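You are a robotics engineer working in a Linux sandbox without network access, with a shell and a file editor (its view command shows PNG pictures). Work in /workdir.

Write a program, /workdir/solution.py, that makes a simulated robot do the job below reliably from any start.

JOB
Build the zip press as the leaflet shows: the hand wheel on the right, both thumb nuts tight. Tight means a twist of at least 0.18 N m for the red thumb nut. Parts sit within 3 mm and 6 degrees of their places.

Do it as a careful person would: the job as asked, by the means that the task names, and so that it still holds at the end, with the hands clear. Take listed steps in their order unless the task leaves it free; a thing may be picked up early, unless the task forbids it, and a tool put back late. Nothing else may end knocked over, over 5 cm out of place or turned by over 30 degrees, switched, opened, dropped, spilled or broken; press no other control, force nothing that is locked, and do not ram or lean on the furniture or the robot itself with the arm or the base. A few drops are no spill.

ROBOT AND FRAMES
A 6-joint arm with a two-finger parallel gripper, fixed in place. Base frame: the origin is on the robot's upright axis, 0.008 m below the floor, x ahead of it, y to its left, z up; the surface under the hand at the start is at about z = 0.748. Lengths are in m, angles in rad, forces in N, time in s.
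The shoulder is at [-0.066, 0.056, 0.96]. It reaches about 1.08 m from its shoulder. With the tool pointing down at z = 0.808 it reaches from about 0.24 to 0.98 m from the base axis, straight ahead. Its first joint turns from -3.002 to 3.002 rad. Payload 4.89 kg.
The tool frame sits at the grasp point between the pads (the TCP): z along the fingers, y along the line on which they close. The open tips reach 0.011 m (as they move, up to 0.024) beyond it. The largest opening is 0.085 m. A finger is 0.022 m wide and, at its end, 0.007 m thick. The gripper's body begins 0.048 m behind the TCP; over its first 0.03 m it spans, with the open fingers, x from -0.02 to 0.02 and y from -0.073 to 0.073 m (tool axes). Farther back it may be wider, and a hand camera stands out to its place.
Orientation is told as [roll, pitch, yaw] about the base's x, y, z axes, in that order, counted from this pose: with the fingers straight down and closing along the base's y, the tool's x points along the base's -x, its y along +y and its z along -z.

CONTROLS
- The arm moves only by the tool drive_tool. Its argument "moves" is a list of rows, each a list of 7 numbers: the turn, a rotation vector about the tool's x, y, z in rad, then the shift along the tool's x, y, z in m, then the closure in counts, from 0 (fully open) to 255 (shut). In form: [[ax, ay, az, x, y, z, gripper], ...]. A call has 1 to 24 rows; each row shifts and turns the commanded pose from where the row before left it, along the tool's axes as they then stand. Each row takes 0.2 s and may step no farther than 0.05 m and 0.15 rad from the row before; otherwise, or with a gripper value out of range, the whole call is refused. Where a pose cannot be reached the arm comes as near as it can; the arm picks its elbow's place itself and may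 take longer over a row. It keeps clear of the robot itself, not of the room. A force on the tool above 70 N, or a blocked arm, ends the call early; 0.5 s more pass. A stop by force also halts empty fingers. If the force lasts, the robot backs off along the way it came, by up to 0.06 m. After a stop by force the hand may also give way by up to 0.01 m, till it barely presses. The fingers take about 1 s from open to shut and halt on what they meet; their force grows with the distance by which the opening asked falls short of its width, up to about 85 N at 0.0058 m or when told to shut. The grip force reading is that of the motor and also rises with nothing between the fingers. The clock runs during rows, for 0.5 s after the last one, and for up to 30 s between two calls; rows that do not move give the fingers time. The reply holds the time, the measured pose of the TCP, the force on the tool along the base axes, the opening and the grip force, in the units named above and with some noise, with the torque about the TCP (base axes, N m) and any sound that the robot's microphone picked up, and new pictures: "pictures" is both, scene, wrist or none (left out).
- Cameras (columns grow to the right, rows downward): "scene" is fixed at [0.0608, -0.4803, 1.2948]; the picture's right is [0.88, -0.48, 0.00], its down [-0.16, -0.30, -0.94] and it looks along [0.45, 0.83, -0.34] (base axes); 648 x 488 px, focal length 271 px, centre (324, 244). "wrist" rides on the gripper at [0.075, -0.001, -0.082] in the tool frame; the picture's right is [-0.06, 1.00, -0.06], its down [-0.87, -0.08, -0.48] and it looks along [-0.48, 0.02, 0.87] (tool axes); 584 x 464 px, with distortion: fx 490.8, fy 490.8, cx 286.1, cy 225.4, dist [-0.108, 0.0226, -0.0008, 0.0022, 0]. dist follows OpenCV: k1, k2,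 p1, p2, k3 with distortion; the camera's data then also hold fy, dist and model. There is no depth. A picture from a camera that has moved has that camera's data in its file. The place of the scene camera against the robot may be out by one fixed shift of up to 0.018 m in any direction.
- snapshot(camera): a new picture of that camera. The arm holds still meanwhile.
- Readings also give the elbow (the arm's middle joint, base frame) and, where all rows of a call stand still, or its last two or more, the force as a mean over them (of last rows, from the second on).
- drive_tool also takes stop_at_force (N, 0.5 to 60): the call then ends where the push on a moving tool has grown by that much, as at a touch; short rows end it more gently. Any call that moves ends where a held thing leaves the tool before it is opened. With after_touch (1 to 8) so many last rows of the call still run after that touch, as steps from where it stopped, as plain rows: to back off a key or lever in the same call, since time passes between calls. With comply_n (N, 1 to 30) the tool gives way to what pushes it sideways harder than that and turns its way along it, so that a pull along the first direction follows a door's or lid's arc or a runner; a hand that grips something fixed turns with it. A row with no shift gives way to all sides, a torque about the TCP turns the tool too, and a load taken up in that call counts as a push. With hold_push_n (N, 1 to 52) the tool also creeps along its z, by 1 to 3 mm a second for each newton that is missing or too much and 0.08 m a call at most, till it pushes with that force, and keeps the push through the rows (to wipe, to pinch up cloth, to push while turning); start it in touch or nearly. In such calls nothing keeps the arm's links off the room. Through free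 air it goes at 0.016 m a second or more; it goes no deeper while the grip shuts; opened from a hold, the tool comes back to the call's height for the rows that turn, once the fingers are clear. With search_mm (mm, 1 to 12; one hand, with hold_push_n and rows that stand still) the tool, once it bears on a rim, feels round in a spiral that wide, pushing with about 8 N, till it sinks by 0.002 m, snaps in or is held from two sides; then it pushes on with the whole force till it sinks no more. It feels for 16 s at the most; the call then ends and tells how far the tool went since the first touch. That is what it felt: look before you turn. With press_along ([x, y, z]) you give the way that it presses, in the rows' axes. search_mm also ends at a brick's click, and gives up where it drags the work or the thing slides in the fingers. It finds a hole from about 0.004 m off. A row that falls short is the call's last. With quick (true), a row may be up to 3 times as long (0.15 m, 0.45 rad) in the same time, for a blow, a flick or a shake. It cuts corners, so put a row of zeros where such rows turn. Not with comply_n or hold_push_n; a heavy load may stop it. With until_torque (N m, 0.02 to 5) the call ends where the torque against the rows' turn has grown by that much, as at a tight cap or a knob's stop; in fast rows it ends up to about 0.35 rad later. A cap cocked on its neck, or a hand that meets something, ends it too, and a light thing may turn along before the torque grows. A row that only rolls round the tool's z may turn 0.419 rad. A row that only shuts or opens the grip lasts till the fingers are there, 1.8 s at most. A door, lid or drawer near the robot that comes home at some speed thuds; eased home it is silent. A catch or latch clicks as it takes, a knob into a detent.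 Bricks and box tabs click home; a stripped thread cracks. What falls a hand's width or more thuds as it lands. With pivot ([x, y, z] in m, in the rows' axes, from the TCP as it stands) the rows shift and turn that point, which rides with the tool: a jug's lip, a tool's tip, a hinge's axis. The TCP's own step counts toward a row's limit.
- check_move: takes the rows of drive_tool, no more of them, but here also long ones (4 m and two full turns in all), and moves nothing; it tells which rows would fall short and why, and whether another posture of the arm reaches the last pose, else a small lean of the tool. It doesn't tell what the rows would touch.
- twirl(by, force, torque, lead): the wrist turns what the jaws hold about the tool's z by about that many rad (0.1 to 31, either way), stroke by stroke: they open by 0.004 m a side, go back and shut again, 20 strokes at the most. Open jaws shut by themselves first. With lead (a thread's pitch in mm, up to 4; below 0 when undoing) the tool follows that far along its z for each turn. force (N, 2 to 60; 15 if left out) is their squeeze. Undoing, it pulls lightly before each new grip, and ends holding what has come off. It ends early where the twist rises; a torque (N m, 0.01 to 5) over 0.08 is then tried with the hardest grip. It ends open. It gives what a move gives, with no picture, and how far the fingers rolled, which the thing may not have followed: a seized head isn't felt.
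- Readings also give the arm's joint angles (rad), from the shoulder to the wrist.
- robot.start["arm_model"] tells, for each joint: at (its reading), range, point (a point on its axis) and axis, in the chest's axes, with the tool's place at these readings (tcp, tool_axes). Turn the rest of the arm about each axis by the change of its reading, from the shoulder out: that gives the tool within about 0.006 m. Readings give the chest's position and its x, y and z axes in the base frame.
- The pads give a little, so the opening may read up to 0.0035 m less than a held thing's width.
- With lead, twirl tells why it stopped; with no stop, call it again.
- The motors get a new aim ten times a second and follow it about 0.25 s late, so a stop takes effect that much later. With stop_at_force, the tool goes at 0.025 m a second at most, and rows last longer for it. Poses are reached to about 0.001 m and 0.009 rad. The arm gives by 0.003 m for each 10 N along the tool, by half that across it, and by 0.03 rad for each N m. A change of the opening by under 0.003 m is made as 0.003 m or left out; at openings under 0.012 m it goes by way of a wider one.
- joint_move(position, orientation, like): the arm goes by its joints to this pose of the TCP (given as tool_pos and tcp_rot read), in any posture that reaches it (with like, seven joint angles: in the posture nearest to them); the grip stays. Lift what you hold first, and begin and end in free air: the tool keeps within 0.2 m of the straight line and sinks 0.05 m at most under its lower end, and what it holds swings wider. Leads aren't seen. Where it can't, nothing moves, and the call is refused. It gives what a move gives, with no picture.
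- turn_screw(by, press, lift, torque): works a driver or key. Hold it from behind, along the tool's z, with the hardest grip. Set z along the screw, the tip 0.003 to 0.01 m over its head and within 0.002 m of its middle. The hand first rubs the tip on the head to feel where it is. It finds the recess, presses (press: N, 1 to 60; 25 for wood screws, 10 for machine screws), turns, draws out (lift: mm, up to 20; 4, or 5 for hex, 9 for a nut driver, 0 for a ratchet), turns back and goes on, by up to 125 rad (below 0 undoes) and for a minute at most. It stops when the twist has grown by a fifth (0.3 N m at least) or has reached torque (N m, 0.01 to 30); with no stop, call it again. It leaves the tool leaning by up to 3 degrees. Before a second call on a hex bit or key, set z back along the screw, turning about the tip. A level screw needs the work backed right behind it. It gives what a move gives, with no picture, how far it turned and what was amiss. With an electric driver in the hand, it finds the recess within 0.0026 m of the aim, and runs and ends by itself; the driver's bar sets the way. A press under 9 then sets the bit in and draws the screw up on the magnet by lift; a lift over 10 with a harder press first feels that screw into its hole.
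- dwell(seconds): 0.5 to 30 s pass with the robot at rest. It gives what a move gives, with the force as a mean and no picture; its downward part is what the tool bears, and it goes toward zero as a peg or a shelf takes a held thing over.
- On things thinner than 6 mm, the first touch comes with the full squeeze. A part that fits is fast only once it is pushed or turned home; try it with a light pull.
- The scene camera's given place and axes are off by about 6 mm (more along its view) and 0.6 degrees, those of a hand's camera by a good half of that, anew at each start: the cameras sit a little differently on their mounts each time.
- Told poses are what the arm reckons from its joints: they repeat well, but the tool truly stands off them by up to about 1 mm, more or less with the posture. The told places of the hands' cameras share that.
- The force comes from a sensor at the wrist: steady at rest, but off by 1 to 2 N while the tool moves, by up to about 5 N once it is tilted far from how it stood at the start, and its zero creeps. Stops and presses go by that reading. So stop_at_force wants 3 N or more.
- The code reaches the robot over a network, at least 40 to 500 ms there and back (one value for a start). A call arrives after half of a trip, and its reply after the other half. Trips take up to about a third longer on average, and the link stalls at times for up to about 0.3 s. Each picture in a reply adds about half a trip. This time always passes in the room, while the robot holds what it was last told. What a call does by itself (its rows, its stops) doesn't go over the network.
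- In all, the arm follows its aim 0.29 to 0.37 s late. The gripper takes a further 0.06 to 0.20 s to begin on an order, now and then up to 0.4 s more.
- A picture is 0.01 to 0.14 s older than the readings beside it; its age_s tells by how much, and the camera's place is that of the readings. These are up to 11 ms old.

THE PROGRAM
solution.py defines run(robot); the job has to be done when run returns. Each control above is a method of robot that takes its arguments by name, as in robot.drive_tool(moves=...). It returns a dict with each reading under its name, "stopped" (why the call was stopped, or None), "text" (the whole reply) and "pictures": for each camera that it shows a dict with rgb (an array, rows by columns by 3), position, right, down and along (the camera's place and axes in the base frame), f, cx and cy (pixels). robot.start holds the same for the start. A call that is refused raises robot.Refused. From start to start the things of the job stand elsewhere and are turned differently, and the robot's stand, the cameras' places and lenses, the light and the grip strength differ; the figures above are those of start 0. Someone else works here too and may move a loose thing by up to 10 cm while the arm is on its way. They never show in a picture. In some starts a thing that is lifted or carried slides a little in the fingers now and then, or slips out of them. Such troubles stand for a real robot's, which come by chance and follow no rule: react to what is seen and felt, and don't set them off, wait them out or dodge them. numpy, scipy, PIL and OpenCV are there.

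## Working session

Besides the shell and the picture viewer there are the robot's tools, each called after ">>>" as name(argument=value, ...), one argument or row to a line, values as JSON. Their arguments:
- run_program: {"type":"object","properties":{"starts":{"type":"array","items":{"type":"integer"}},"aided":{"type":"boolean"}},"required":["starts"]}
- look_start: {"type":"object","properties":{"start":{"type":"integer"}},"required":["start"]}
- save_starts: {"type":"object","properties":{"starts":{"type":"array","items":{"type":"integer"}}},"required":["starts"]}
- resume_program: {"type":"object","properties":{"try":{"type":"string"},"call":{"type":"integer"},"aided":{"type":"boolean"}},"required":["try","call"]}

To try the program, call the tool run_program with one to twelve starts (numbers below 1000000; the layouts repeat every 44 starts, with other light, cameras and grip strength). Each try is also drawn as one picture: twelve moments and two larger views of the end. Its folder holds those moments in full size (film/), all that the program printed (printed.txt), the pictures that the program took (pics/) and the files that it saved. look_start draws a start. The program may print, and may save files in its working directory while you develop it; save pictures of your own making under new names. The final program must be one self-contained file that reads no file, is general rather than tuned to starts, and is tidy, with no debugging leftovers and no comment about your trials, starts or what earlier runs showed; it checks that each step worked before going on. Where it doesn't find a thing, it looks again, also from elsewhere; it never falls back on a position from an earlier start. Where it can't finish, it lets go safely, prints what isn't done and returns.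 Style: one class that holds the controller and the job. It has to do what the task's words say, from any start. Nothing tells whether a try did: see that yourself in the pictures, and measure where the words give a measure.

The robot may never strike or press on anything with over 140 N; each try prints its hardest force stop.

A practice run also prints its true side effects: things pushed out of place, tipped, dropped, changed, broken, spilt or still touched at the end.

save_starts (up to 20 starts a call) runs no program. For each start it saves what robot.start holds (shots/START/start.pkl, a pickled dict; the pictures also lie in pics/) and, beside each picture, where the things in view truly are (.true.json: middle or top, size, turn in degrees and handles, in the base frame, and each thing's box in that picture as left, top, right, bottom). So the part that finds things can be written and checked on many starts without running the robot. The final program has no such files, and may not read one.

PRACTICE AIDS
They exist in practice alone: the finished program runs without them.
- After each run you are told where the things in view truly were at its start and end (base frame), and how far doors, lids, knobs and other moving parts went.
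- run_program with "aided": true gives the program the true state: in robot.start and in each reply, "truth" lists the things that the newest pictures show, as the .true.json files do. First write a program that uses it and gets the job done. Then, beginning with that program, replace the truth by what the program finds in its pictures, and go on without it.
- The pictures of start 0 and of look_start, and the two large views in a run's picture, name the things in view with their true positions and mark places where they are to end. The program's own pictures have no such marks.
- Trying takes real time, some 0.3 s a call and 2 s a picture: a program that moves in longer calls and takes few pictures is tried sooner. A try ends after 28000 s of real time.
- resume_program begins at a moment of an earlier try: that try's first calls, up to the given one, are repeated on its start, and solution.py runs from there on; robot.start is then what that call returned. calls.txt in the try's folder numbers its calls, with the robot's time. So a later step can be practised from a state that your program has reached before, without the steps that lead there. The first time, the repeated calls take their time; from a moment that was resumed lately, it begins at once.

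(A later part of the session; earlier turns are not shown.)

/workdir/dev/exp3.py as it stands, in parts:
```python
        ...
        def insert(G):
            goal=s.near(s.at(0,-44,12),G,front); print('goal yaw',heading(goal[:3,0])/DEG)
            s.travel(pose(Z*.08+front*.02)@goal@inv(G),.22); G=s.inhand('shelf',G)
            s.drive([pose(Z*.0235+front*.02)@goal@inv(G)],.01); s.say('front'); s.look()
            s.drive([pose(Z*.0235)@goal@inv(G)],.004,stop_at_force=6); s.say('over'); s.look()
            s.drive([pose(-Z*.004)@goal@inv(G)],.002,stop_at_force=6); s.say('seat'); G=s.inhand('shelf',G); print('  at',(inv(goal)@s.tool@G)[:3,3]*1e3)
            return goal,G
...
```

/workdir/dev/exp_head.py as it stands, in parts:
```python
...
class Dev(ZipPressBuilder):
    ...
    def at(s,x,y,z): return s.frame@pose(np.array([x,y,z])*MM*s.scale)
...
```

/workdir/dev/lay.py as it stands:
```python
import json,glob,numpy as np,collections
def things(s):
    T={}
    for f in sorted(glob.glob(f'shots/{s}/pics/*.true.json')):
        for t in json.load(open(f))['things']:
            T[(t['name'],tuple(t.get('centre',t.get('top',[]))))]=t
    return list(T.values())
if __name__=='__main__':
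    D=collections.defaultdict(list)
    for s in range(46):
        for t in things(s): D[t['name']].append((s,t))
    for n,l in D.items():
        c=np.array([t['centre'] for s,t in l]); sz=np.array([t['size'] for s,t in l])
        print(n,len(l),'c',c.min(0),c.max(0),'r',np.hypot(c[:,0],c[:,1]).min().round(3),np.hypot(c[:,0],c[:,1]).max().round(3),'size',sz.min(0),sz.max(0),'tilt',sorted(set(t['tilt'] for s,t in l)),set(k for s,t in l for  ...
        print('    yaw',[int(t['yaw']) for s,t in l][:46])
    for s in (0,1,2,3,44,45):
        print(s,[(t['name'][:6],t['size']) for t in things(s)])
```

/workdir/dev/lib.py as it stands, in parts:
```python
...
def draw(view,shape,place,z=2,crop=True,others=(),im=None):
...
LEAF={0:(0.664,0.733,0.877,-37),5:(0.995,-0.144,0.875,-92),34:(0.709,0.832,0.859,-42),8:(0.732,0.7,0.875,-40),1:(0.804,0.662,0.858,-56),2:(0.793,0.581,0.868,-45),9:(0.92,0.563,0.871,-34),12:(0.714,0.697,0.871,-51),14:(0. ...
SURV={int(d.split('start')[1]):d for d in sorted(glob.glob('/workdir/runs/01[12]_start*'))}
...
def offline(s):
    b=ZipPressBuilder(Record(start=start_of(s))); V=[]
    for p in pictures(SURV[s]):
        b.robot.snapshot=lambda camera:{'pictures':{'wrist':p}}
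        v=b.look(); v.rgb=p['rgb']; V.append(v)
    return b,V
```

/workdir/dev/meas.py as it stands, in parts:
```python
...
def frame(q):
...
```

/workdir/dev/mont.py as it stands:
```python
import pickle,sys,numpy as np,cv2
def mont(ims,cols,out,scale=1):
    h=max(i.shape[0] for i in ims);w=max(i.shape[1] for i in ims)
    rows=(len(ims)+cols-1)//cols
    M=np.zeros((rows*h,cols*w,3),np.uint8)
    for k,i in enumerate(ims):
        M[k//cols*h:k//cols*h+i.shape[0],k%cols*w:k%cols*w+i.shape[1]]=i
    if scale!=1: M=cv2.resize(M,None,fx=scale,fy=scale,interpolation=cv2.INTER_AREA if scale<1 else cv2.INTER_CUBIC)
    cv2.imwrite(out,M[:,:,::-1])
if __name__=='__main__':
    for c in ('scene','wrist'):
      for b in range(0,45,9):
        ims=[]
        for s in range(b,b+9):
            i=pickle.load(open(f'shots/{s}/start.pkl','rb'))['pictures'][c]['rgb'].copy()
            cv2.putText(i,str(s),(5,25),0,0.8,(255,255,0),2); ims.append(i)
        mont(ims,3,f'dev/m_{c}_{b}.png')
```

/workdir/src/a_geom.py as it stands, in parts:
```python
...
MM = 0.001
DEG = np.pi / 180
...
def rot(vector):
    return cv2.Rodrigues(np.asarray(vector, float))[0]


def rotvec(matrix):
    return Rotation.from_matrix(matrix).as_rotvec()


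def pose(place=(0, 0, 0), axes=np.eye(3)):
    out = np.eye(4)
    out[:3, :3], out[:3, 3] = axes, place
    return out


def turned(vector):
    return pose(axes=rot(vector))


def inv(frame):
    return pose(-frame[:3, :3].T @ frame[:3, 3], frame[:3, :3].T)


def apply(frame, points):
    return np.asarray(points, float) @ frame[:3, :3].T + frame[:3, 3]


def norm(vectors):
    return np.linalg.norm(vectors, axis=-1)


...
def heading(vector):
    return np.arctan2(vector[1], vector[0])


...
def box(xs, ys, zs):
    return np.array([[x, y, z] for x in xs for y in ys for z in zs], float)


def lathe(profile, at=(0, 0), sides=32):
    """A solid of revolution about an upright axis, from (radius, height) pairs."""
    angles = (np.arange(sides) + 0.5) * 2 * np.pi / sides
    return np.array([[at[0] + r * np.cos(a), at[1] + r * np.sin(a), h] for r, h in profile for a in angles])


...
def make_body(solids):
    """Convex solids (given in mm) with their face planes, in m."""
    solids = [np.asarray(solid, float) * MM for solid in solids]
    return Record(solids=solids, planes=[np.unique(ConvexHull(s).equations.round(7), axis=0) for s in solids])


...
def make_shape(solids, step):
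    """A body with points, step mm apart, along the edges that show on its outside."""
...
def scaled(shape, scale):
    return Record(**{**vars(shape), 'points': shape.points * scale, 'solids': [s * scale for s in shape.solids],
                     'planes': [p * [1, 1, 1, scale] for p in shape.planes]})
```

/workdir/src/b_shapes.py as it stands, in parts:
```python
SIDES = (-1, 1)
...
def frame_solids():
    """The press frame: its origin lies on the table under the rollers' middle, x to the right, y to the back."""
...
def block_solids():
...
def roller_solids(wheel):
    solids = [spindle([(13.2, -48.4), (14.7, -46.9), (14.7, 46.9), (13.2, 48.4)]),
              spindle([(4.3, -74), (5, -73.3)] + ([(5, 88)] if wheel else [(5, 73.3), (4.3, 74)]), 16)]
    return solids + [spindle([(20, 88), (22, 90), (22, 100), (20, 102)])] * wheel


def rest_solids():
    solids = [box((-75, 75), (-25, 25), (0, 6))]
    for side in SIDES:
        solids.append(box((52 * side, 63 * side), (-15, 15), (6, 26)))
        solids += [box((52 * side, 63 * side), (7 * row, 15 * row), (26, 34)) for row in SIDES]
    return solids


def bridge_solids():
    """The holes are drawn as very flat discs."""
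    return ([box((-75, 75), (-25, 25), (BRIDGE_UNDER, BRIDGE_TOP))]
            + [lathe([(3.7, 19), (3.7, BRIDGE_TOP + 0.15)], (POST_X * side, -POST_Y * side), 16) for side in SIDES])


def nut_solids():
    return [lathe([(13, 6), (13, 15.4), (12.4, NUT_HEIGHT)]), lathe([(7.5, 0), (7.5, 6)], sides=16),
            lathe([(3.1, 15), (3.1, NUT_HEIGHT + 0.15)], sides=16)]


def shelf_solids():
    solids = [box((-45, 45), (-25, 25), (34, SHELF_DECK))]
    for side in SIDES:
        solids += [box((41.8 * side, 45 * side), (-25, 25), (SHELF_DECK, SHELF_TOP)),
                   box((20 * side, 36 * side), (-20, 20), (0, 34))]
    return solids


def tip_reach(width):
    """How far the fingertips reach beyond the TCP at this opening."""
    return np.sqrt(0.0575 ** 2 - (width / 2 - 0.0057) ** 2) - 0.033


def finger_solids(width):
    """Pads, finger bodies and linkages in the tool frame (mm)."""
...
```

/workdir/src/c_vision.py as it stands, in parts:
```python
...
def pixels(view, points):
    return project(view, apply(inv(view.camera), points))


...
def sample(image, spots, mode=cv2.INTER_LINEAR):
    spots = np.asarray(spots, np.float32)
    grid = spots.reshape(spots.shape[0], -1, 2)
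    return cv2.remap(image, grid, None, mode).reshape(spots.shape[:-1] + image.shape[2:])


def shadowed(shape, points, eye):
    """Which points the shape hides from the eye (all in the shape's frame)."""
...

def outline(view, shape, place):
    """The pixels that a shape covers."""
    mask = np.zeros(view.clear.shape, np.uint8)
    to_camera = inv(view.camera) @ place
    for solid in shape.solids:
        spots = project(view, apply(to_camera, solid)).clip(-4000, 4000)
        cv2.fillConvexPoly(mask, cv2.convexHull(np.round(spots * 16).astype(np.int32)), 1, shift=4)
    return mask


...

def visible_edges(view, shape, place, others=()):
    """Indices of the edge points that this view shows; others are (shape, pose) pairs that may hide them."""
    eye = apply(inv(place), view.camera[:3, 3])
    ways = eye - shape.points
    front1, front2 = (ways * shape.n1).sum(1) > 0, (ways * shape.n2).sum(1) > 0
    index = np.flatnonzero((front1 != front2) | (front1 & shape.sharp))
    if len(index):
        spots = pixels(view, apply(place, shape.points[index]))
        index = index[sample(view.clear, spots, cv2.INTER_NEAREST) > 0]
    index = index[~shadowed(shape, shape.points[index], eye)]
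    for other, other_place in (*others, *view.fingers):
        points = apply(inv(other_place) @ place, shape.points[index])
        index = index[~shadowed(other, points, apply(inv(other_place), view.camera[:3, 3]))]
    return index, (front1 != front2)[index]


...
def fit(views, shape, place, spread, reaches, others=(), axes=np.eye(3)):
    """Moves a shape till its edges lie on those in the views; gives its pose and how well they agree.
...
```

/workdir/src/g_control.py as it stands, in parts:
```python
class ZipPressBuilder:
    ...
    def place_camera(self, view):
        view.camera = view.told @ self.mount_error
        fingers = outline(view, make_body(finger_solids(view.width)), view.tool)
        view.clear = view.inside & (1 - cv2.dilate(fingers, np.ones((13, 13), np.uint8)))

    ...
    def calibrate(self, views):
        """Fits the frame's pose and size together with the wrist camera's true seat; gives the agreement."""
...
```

View /workdir/dev/m.png

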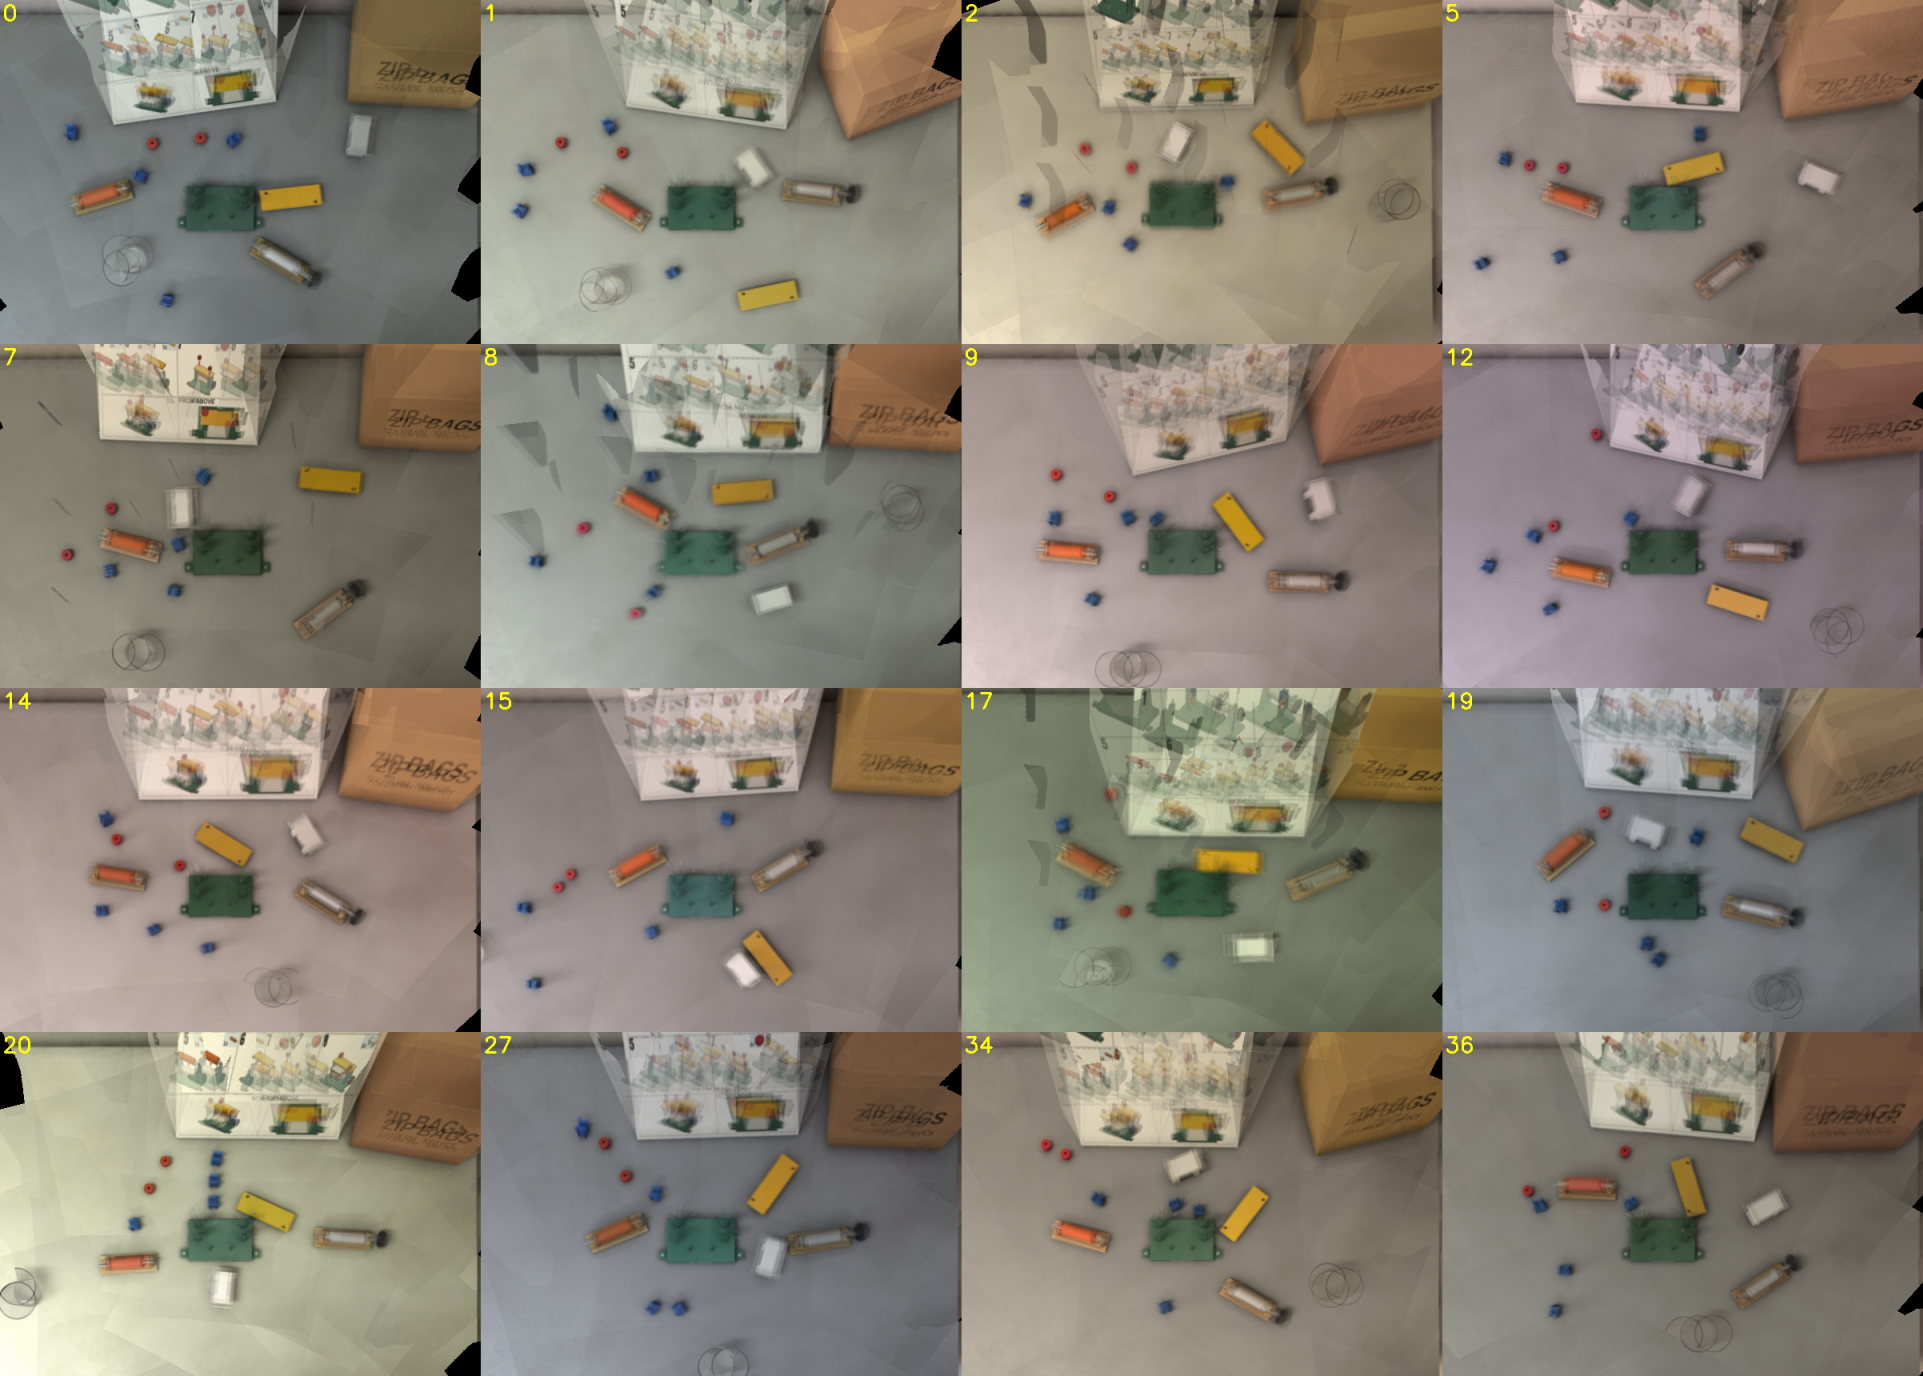

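```bash
cd /workdir && cat > /tmp/c.py <<'E'
import sys; sys.path.insert(0,'dev')
from lib import *
C=pickle.load(open('dev/cal.pkl','rb')); ims=[]
for s in range(46):
    for t in things(s):
        if 'leaf' in t['name']: print(s,t)
for s in (0,1,9,34,36,14):
    b,V=offline(s); b.frame,b.scale,b.mount_error=C[s]; tz=b.frame[2,3]
    for v in V: b.place_camera(v)
    x,y,z,yaw=LEAF[s]; h=2*(z-tz); best=(0,)
    for lean in (25,30,35,40):
      for ratio in (1.5,1.55,1.6,1.65):
        w=h*ratio*1e3; d=h*1e3*np.tan(lean*DEG)
        sh=make_shape([np.vstack([box((-w/2,w/2),(0,1),[0]),box((-w/2,w/2),(d,d+1),[h*1e3])])],12)
        for off in (-.03,0):
          P=pose((x,y,tz),rot(Z*yaw*DEG))@pose((0,-d/2e3+off,0))
          P,a=fit([V[k] for k in (1,6,7,12)],sh,P,[.03,.03,0,0,0,.02],[25,12,5,3])
          if a>best[0]: best=(a,lean,ratio,h,sh,P)
    print(s,best[:4],apply(inv(best[5]),[x,y,z]))
    ims+=[draw(V[k],best[4],best[5],1,False) for k in (6,7)]
mont(ims,4,'dev/m.png',.75)
E
python3 /tmp/c.py
```

```text
23 {'name': 'leaflet', 'centre': [0.538, 0.72, 0.866], 'size': [0.388, 0.178, 0.245], 'yaw': -40.0, 'tilt': 0, 'foot_top_z': [0.743, 0.988], 'box': [364, 213, 598, 492]}
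37 {'name': 'leaflet', 'centre': [0.719, 0.673, 0.864], 'size': [0.392, 0.18, 0.248], 'yaw': -50.0, 'tilt': 0, 'foot_top_z': [0.741, 0.988], 'box': [352, 212, 607, 476]}
0 (np.float64(0.7025107771810556), 25, 1.55, np.float64(0.25838251593710426)) [-0.004  0.092  0.129]
1 (np.float64(0.6807656326922595), 30, 1.55, np.float64(0.2544077350183622)) [0.004 0.089 0.127]
9 (np.float64(0.6849649981806413), 30, 1.55, np.float64(0.2491087027110852)) [0.002 0.088 0.125]
34 (np.float64(0.6837425237054174), 30, 1.55, np.float64(0.249472814601978)) [-0.005  0.088  0.125]
36 (np.float64(0.7640590710952928), 30, 1.55, np.float64(0.25990048164758117)) [-0.004  0.092  0.13 ]
14 (np.float64(0.7388776347641289), 30, 1.6, np.float64(0.28023848143203267)) [-0.001  0.099  0.14 ]
```

View /workdir/dev/m.png

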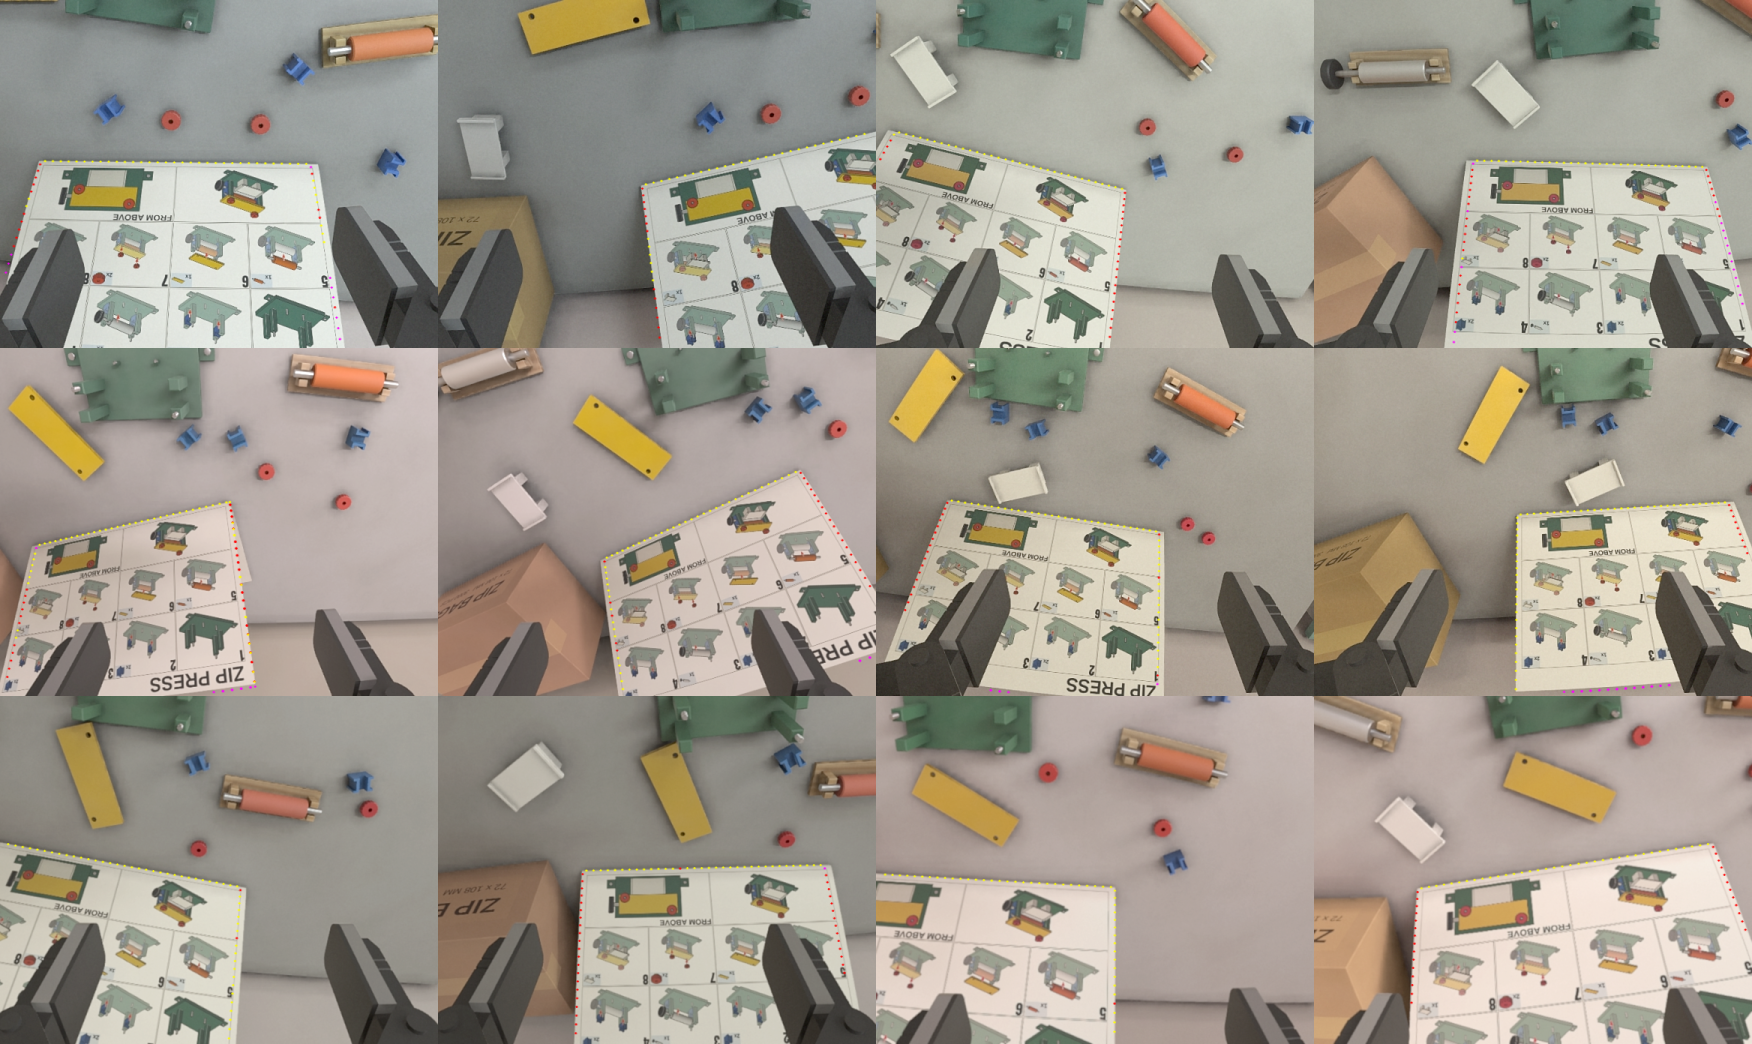

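```bash
cd /workdir; cat > /tmp/d.py <<'E'
import sys; sys.path.insert(0,'dev')
from lib import *
ims=[]
def rest_solids():
    solids = [box((-75, 75), (-25, 25), (0, 6))]
    for side in SIDES:
        solids.append(box((54 * side, 66 * side), (-17, 17), (6, 26)))
        solids += [box((54 * side, 66 * side), (6 * row, 17 * row), (26, 34)) for row in SIDES]
    return solids
for run in ('008','009','010'):
    d=pickle.load(open(f'runs/{run}_start10/log.pkl','rb'))
    sh=scaled(make_shape(rest_solids(),2.5),d['scale'])
    for xy,yaw in (((.719,.084),-60),((.304,.478),-28)):
        for v in d['views']:
            P=pose((*xy,d['frame'][2,3]),rot(Z*yaw*DEG)); v.rgb=v.image; v.image=v.image.astype(np.float32)
            px=pixels(v,P[:3,3]); 
            if 90<px[0]<490 and 70<px[1]<300 and norm(v.camera[:3,3]-P[:3,3])<.33:
                P,a=fit([v],sh,P,[.01,.01,0,0,0,.1],[8,5,3,2]); print(run,a); ims.append(draw(v,sh,P,2))
mont(ims[:6],3,'dev/m.png',1)
E
python3 /tmp/d.py
```

```text
008 0.4522803405191433
008 0.34754532029896
008 0.48274491294490496
008 0.2680304767082548/workdir/dev/lib.py:19: RuntimeWarning: invalid value encountered in power
  im=cv2.resize(view.rgb,None,fx=z,fy=z,interpolation=cv2.INTER_CUBIC); im=(255*(im/255.)**0.7).astype(np.uint8)
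/workdir/dev/lib.py:19: RuntimeWarning: invalid value encountered in cast
  im=cv2.resize(view.rgb,None,fx=z,fy=z,interpolation=cv2.INTER_CUBIC); im=(255*(im/255.)**0.7).astype(np.uint8)
```

View /workdir/dev/m.png

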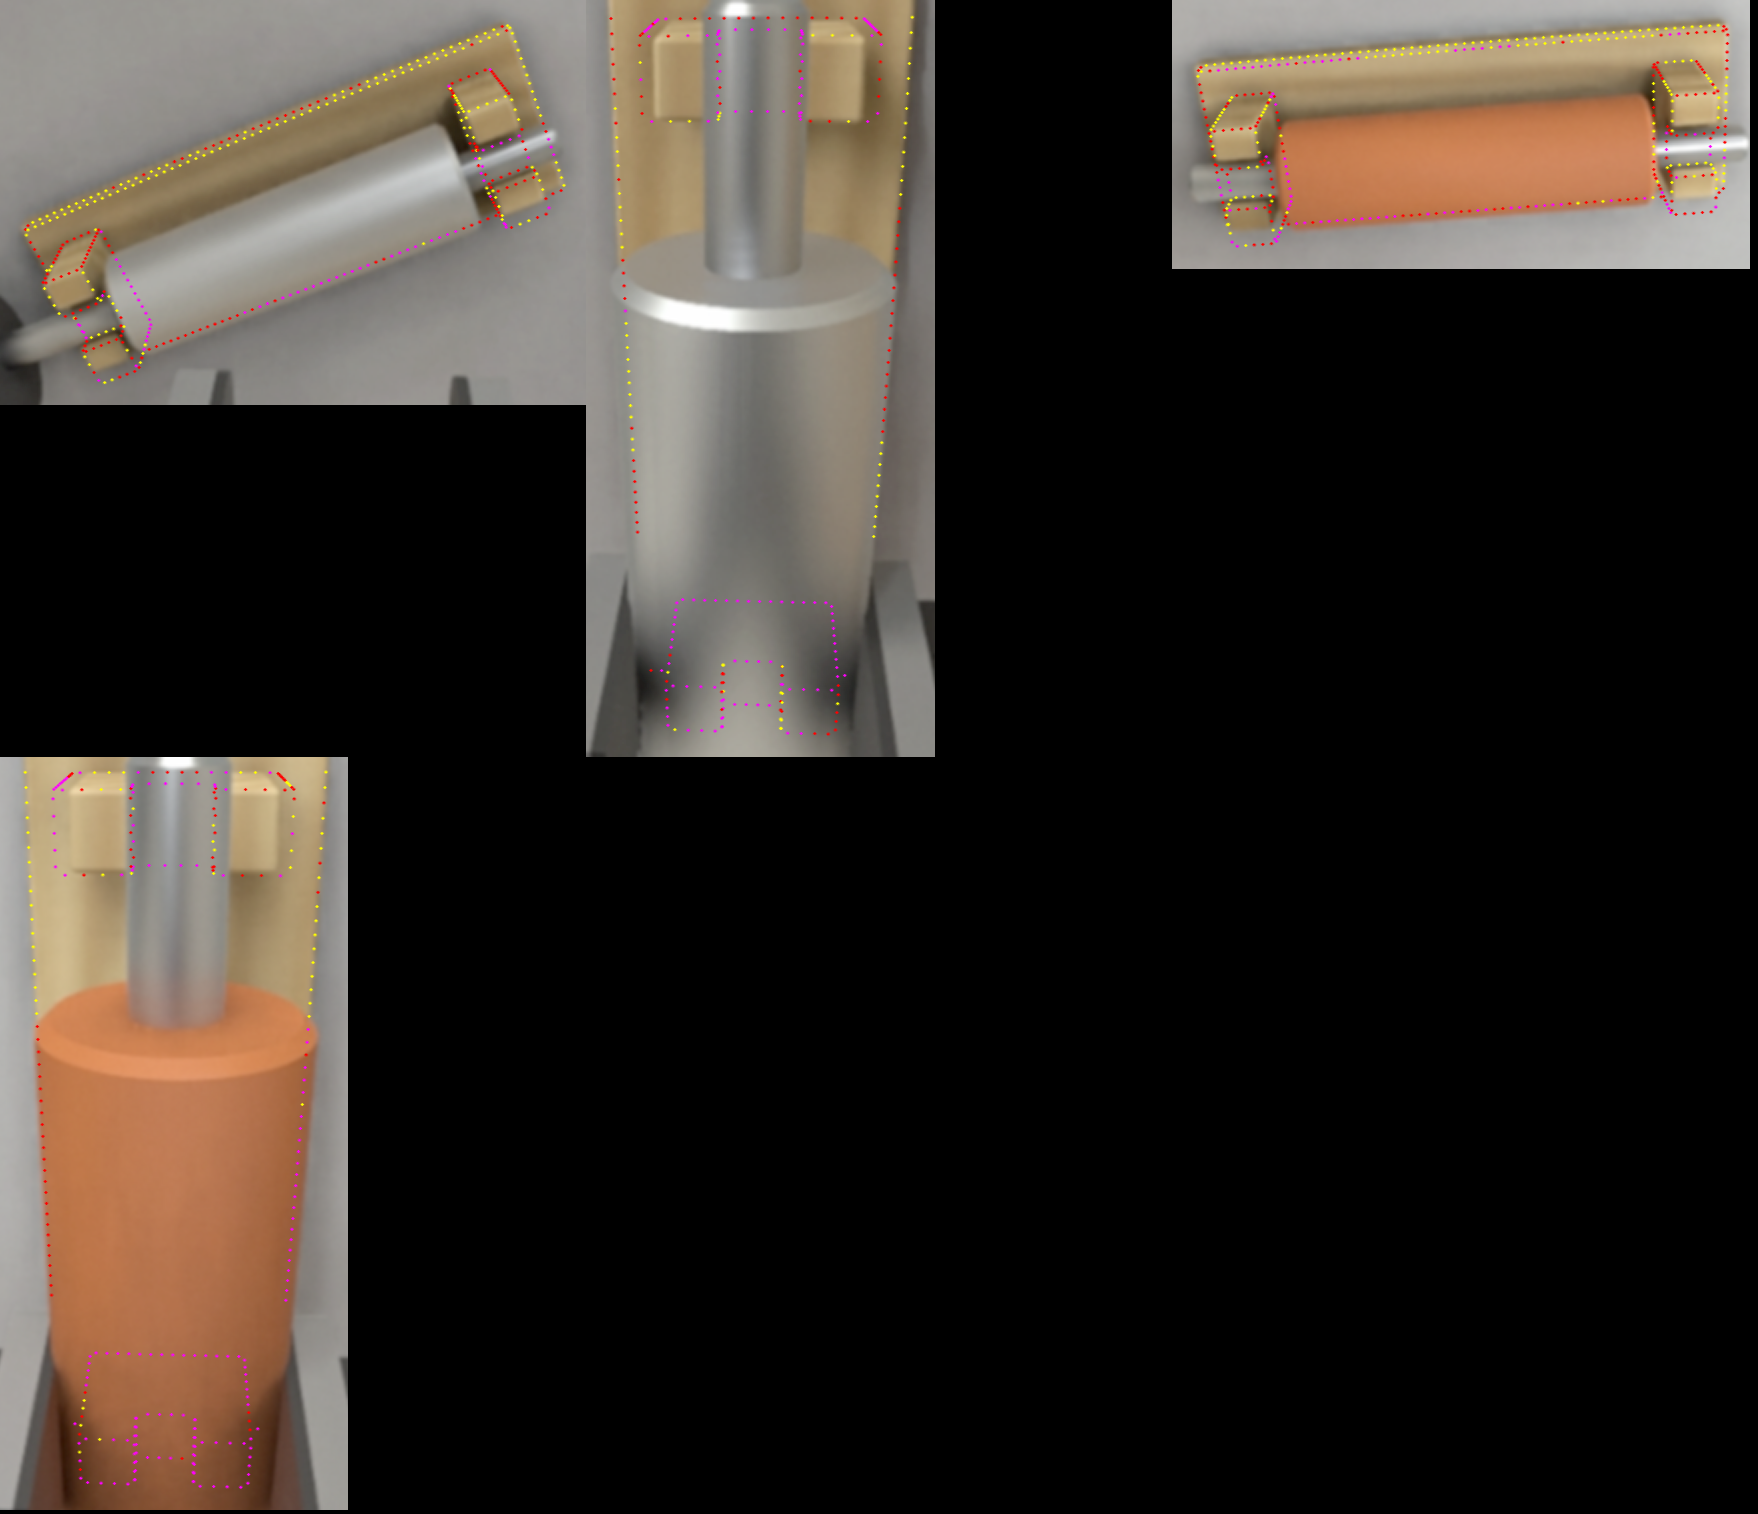

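```bash
cd /workdir && mkdir -p old && cp -r src old/src_v1 && python3 - <<'E'
import re
p='src/b_shapes.py'; s=open(p).read()
s=s.replace("box((52 * side, 63 * side), (-15, 15), (6, 26))","box((54 * side, 66 * side), (-14.5, 14.5), (6, 26))").replace("box((52 * side, 63 * side), (7 * row, 15 * row), (26, 34))","box((54 * side, 66 * side), (6 * row, 14.5 * row), (26, 34))")
s=s.replace('''def tip_reach(''','''def leaflet_solids():
    """The printed side of the folded card, with the origin in the middle of its foot."""
    return [np.vstack([box((-210, 210), (0, 1), [0]), box((-210, 210), [153], [265])])]


def tumbler_solids():
    return [lathe([(31, 0), (39.5, 92)])]


def tip_reach(''')
open(p,'w').write(s)
p='src/c_vision.py'; s=open(p).read()
s=s.replace('''def visible_edges(view, shape, place, others=()):
    """Indices of the edge points that this view shows; others are (shape, pose) pairs that may hide them."""
    eye = apply(inv(place), view.camera[:3, 3])
    ways = eye - shape.points
    front1, front2 = (ways * shape.n1).sum(1) > 0, (ways * shape.n2).sum(1) > 0
    index = np.flatnonzero((front1 != front2) | (front1 & shape.sharp))
    if len(index):
        spots = pixels(view, apply(place, shape.points[index]))
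        index = index[sample(view.clear, spots, cv2.INTER_NEAREST) > 0]
    index = index[~shadowed(shape, shape.points[index], eye)]
''','''def edges_facing(shape, eye):
    """Indices of the edge points that an eye sees, and for all points whether they lie on the silhouette."""
    ways = eye - shape.points
    front1, front2 = (ways * shape.n1).sum(1) > 0, (ways * shape.n2).sum(1) > 0
    index = np.flatnonzero((front1 != front2) | (front1 & shape.sharp))
    return index[~shadowed(shape, shape.points[index], eye)], front1 != front2


def visible_edges(view, shape, place, others=()):
    """The edge points that this view shows; others are (body, pose) pairs that may hide them."""
    index, rim = edges_facing(shape, apply(inv(place), view.camera[:3, 3]))
    if len(index):
        spots = pixels(view, apply(place, shape.points[index]))
        index = index[sample(view.clear, spots, cv2.INTER_NEAREST) > 0]
''').replace("return index, (front1 != front2)[index]","return index, rim[index]")
s=s.replace('''def outline(view, shape, place):
    """The pixels that a shape covers."""''','''def outline(view, solids, place):
    """The pixels that solids cover."""''').replace("for solid in shape.solids:\n        spots","for solid in solids:\n        spots")
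open(p,'w').write(s)
p='src/g_control.py'; s=open(p).read()
s=s.replace("outline(view, make_body(finger_solids(view.width)), view.tool)","outline(view, make_body(finger_solids(view.width)).solids, view.tool)")
open(p,'w').write(s)
E
cat > src/d_detect.py <<'E'


# ---------------------------------------------------------------- finding things: outline and colour, seen from above

def coloured(view, colour):
    """The pixels within ranges of hue (degrees), saturation and brightness."""
    (h0, h1), (s0, s1), (v0, v1) = colour
    h, s, v = view.hsv.transpose(2, 0, 1)
    return (((h - h0) % 360 <= h1 - h0) & (s >= s0) & (s <= s1) & (v >= v0) & (v <= v1)).astype(np.uint8)


def level_grid(place, xs, ys, cell):
    """Points, a cell apart, on a level rectangle in the axes of a pose."""
    x, y = np.meshgrid(np.arange(*xs, cell), np.arange(*ys, cell))
    return Record(points=apply(place, np.dstack([x, y, 0 * x])), axes=place[:3, :3], cell=cell)


def from_above(views, points, colour):
    """What the views show, on average, at a grid's points: the edges' direction (two layers) and a colour."""
    total, count = np.zeros((3, *points.shape[:2]), np.float32), np.zeros(points.shape[:2], np.float32)
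    for view in views:
        spots = pixels(view, points)
        valid = cv2.erode(sample(view.clear, spots, cv2.INTER_NEAREST), np.ones((3, 3), np.uint8))
        image = np.log(sample(view.image, spots) + 20)
        gx, gy = cv2.Sobel(image, -1, 1, 0), cv2.Sobel(image, -1, 0, 1)
        strength = (gx * gx + gy * gy).sum(-1) + 0.1
        total += valid * np.array([(gx * gx - gy * gy).sum(-1) / strength, 2 * (gx * gy).sum(-1) / strength,
                                   sample(coloured(view, colour), spots, cv2.INTER_NEAREST)])
        count += valid
    return total / np.maximum(count, 1)


def top_outline(shape, stance):
    """The height at which a shape shows the most level edges from above, and the indices of their points."""
    index = edges_facing(shape, apply(inv(stance), 100 * Z))[0]
    index = index[np.abs(shape.along[index] @ stance[2, :3]) < 0.5]
    heights = apply(stance, shape.points[index])[:, 2]
    together = np.abs(heights - heights[:, None]) < 6 * MM
    chosen = together[np.argmax(together.sum(1) - heights)]
    return heights[chosen].mean(), index[chosen]


def stencil(shape, tinted, index, place, cell):
    """The layers that from_above would give for a shape alone, each scaled to a sum of one."""
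    half = int(norm(apply(place, np.vstack([shape.points[index], *tinted]))[:, :2]).max() / cell) + 3
    layers = np.zeros((3, 2 * half + 1, 2 * half + 1), np.float32)
    columns, rows = np.round(apply(place, shape.points[index])[:, :2] / cell + half).astype(int).T
    across = 2 * heading(place[:3, :3] @ shape.along[index].T) + np.pi
    np.add.at(layers[0], (rows, columns), np.cos(across) / len(index))
    np.add.at(layers[1], (rows, columns), np.sin(across) / len(index))
    for solid in tinted:
        corners = np.round(apply(place, solid)[:, :2] / cell + half).astype(np.int32)
        cv2.fillConvexPoly(layers[2], cv2.convexHull(corners), 1)
    layers[2] /= layers[2].sum()
    return layers


def candidates(views, kind, shape, stances, grid):
    """Yields, from the likeliest spot of a grid on, the poses in which a shape might lie at that spot."""
    maps, poses = [], []
    for stance in stances:
        height, index = top_outline(shape, stance)
        layers = [cv2.GaussianBlur(layer, (0, 0), 1.5 * MM / grid.cell)
                  for layer in from_above(views, grid.points + Z * height, kind.colour)]
        middle = apply(stance, shape.points[index]).mean(0) * [1, 1, 0]
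        for angle in kind.headings(stance):
            place = turned(Z * angle) @ pose(-middle) @ stance
            pattern = stencil(shape, shape.solids[kind.tinted], index, place, grid.cell)
            a, b, colour = (cv2.filter2D(*pair, borderType=cv2.BORDER_CONSTANT)
                            for pair in zip(layers, (-1, -1, -1), pattern))
            maps.append(((a + b + 0.1) * colour).ravel())
            poses.append(place)
    maps, points = np.array(maps), grid.points.reshape(-1, 3)
    best = maps.max(0)
    while best.max() > 0.15:
        away = norm(points - points[best.argmax()])
        near = np.flatnonzero(away < 8 * MM)
        yield best.max(), [pose(points[near[maps[k, near].argmax()]], grid.axes) @ poses[k]
               for k in np.argsort(-maps[:, near].max(1))]
        best[away < 20 * MM] = 0


def best_views(views, shape, place, count):
    """The views that show the most of a shape."""
    def shown(view):
        spots = pixels(view, apply(place, shape.points[::5]))
        return sample(view.clear, spots, cv2.INTER_NEAREST).mean() ** 2 / norm(view.camera[:3, 3] - place[:3, 3])
    return [view for view in sorted(views, key=shown, reverse=True)[:count] if shown(view) > 0]


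def colour_share(views, kind, shape, place):
    """How much of a shape's coloured solids the views show in that colour."""
    drawn = [outline(view, shape.solids[kind.tinted], place) & view.clear for view in views]
    return (sum(cv2.countNonZero(mask & coloured(view, kind.colour)) for view, mask in zip(views, drawn))
            / max(sum(map(cv2.countNonZero, drawn)), 50))
E
cat > src/f_kinds.py <<'E'


def closure_for(opening):
    return float(np.clip(round(255 * (1 - opening / 0.085)), 0, 255))

def H(full,step,a=0): return lambda stance: np.arange(a,full,step)*DEG
ALL=slice(None)
KINDS = {
    'frame': Record(solids=frame_solids(), step=3, colour=((100, 200), (0.2, 1), (0.1, 9)), tinted=ALL, headings=H(360,5)),
    'block': Record(solids=block_solids(), step=1.5, colour=((195, 250), (0.3, 1), (0.1, 9)), tinted=ALL, headings=H(180,15)),
    'silver': Record(solids=roller_solids(True), step=2.5, colour=((0, 360), (0, 0.45), (0, 0.62)), tinted=slice(2,3), headings=H(360,4)),
    'orange': Record(solids=roller_solids(False), step=2.5, colour=((0, 33), (0.45, 1), (0.4, 9)), tinted=slice(1), headings=H(180,4)),
    'rest': Record(solids=rest_solids(), step=3),
    'bridge': Record(solids=bridge_solids(), step=2.5, colour=((33, 62), (0.5, 1), (0.4, 9)), tinted=ALL, headings=H(180,4)),
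    'nut': Record(solids=nut_solids(), step=1.5, colour=((-22, 20), (0.45, 1), (0.25, 9)), tinted=ALL, headings=H(1,4)),
    'shelf': Record(solids=shelf_solids(), step=2.5, colour=((0, 360), (0, 0.25), (0.5, 9)), tinted=slice(1), headings=H(180,6)),
    'leaflet': Record(solids=leaflet_solids(), step=10, colour=((0, 360), (0, 1), (0, 9)), tinted=ALL, headings=H(24,1.5,-24)),
    'tumbler': Record(solids=tumbler_solids(), step=4, colour=((0, 360), (0, 0.3), (0, 9)), tinted=ALL, headings=H(1,4)),
}
E
cat > /tmp/e.py <<'E'
import sys; sys.path.insert(0,'dev')
from lib import *
import time
Fr=pickle.load(open('dev/frames.pkl','rb')); ims=[]; out={}
for s in sorted(SURV):
    b,V=offline(s); P,sc=Fr[s]; t=time.time(); sh=scaled(b.shapes['frame'],.97); b.shapes={n:scaled(x,.97) for n,x in b.shapes.items()}; b.scale=.97
    g=level_grid(pose((*P[:2,3],.745)),(-.25,.25),(-.25,.25),.003)
    sco,c=next(candidates(V[:1],KINDS['frame'],sh,[np.eye(4)],g))
    c=c[:2]+[p@pose((0,-.04,0))@turned(Z*np.pi) for p in c[:2]]
    R=[fit(V[:1],sh,p,[.02,.02,.02,0,0,.2],[12,9,6,4,3]) for p in c]
    b.frame,a=max(R,key=lambda r:r[1]); 
    # slide along the line of sight back to the nominal height
    eye=V[0].camera[:3,3]; k=(eye[2]-.745)/(eye[2]-b.frame[2,3]); b.frame[:3,3]=eye+(b.frame[:3,3]-eye)*k; b.scale*=k; b.shapes={n:scaled(x,k) for n,x in b.shapes.items()}
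    print(s,round(sco,2),np.round([r[1] for r in R],2),round(b.scale,3),end=' ')
    a1=b.calibrate(V[:13]); r1=(b.scale,b.table,b.mount_error[:3,3]*1e3); F1=b.frame.copy()
    a2=b.calibrate(V); print(round(a1,2),round(a2,2),'scale',round(sc,3),round(r1[0],4),round(b.scale,4),'table',[t['foot_top_z'][0] for t in things(s) if 'block' in t['name']][0],round(r1[1],4),round(b.table,4),(b.mount_error[:3,3]*1e3).round(1),(rotvec(b.mount_error[:3,:3])/DEG).round(2),((F1-b.frame)[:3,3]*1e3).round(1),round(time.time()-t,1))
    out[s]=(b.frame,b.scale,b.mount_error)
pickle.dump(out,open('dev/cal.pkl','wb'))
E
python3 /tmp/e.py
```

```text
0 0.54 [0.69 0.68 0.36 0.36] 0.99 0.7 0.69 scale 0.989 0.989 0.9914 table 0.748 0.7486 0.7478 [ 3.4 -2.6 -3.9] [ 0.3  -0.07  0.12] [-1.8 -0.7  0.8] 3.4
1 0.53 [0.68 0.68 0.33 0.3 ] 0.926 0.73 0.72 scale 0.96 0.9668 0.9641 table 0.731 0.7288 0.7308 [ 1.6 -3.2 -5.5] [ 0.11  0.14 -0.03] [ 0.4  1.8 -2. ] 3.7
2 0.62 [0.7  0.7  0.36 0.36] 0.968 0.7 0.7 scale 0.966 0.9667 0.9642 table 0.745 0.7428 0.7453 [ 2.8 -2.6  0.2] [-0.41 -0.04 -0.28] [ 0.8  0.4 -2.5] 3.7
5 0.59 [0.65 0.65 0.33 0.29] 0.954 0.67 0.66 scale 0.96 0.9603 0.9598 table 0.746 0.7458 0.7462 [ 4.3 -1.7 -4.4] [ 0.08 -0.11 -0.32] [ 0.   0.3 -0.4] 3.9
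7 0.47 [0.69 0.29 0.37 0.19] 1.019 0.74 0.73 scale 0.994 0.9953 0.9971 table 0.75 0.7509 0.7502 [2.1 1.2 3.8] [-0.23  0.44 -0.19] [-1.6 -0.5  0.7] 3.7
8 0.55 [0.59 0.53 0.31 0.27] 0.935 0.66 0.66 scale 0.955 0.9528 0.9544 table 0.733 0.7359 0.7332 [-2.4 -5.3 -0.6] [-0.13 -0.41  0.13] [-1.2 -0.2  2.7] 4.0
9 0.56 [0.71 0.71 0.39 0.39] 0.977 0.74 0.74 scale 0.977 0.9788 0.9797 table 0.746 0.7471 0.7464 [ 2.1 -2.  -3.4] [-0.23 -0.22  0.03] [-1.  -0.3  0.7] 3.9
12 0.63 [0.7  0.7  0.35 0.35] 0.978 0.72 0.72 scale 0.972 0.9715 0.9718 table 0.748 0.7486 0.7484 [-2.3  1.5 -0.5] [-0.13 -0.1   0.09] [-1.2  0.3  0.2] 3.8
14 0.5 [0.69 0.69 0.39 0.28] 0.914 0.69 0.69 scale 0.926 0.9269 0.9253 table 0.735 0.7348 0.7359 [ 3.  -3.   2.4] [ 0.11  0.08 -0.1 ] [ 0.8  0.4 -1.1] 3.6
15 0.52 [0.69 0.53 0.38 0.19] 0.94 0.66 0.66 scale 0.932 0.9303 0.9344 table 0.744 0.7485 0.7446 [ 2.6 -0.8  3.6] [0.01 0.15 0.23] [-2.7 -1.9  3.9] 3.7
17 0.44 [0.66 0.66 0.31 0.34] 1.022 0.67 0.68 scale 1.006 1.0074 1.0091 table 0.742 0.7447 0.743 [-3.6  2.1  7.4] [0.14 0.41 0.61] [-1.1  0.4  1.7] 3.7
19 0.48 [0.71 0.3  0.39 0.2 ] 1.026 0.73 0.73 scale 1.006 1.0082 1.0085 table 0.75 0.7509 0.7504 [-1.8  0.9  1. ] [-0.19  0.31  0.16] [-0.9  0.1  0.4] 4.0
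20 0.54 [0.67 0.67 0.35 0.35] 0.941 0.71 0.7 scale 0.932 0.9324 0.9326 table 0.749 0.749 0.7493 [ 1.9  2.2 -0.5] [-0.01  0.23 -0.16] [-0.3 -1.  -0.2] 3.8
27 0.58 [0.69 0.69 0.36 0.36] 0.989 0.7 0.69 scale 0.994 0.9958 0.9953 table 0.743 0.7433 0.7437 [-1.  -3.1 -2.5] [ 0.26 -0.24  0.07] [-0.7  0.6 -0.4] 3.8
34 0.4 [0.29 0.19 0.71 0.71] 0.905 0.73 0.73 scale 0.926 0.9274 0.9273 table 0.734 0.7341 0.7343 [-1.6 -2.5 -0.1] [-0.42  0.11  0.  ] [-0.4  0.4 -0.2] 3.6
36 0.56 [0.66 0.48 0.29 0.25] 0.944 0.71 0.72 scale 0.949 0.9481 0.9484 table 0.742 0.7434 0.743 [-2.  -2.4  0.3] [-0.23  0.23  0.47] [-0.5 -0.2  0.3] 3.6
```

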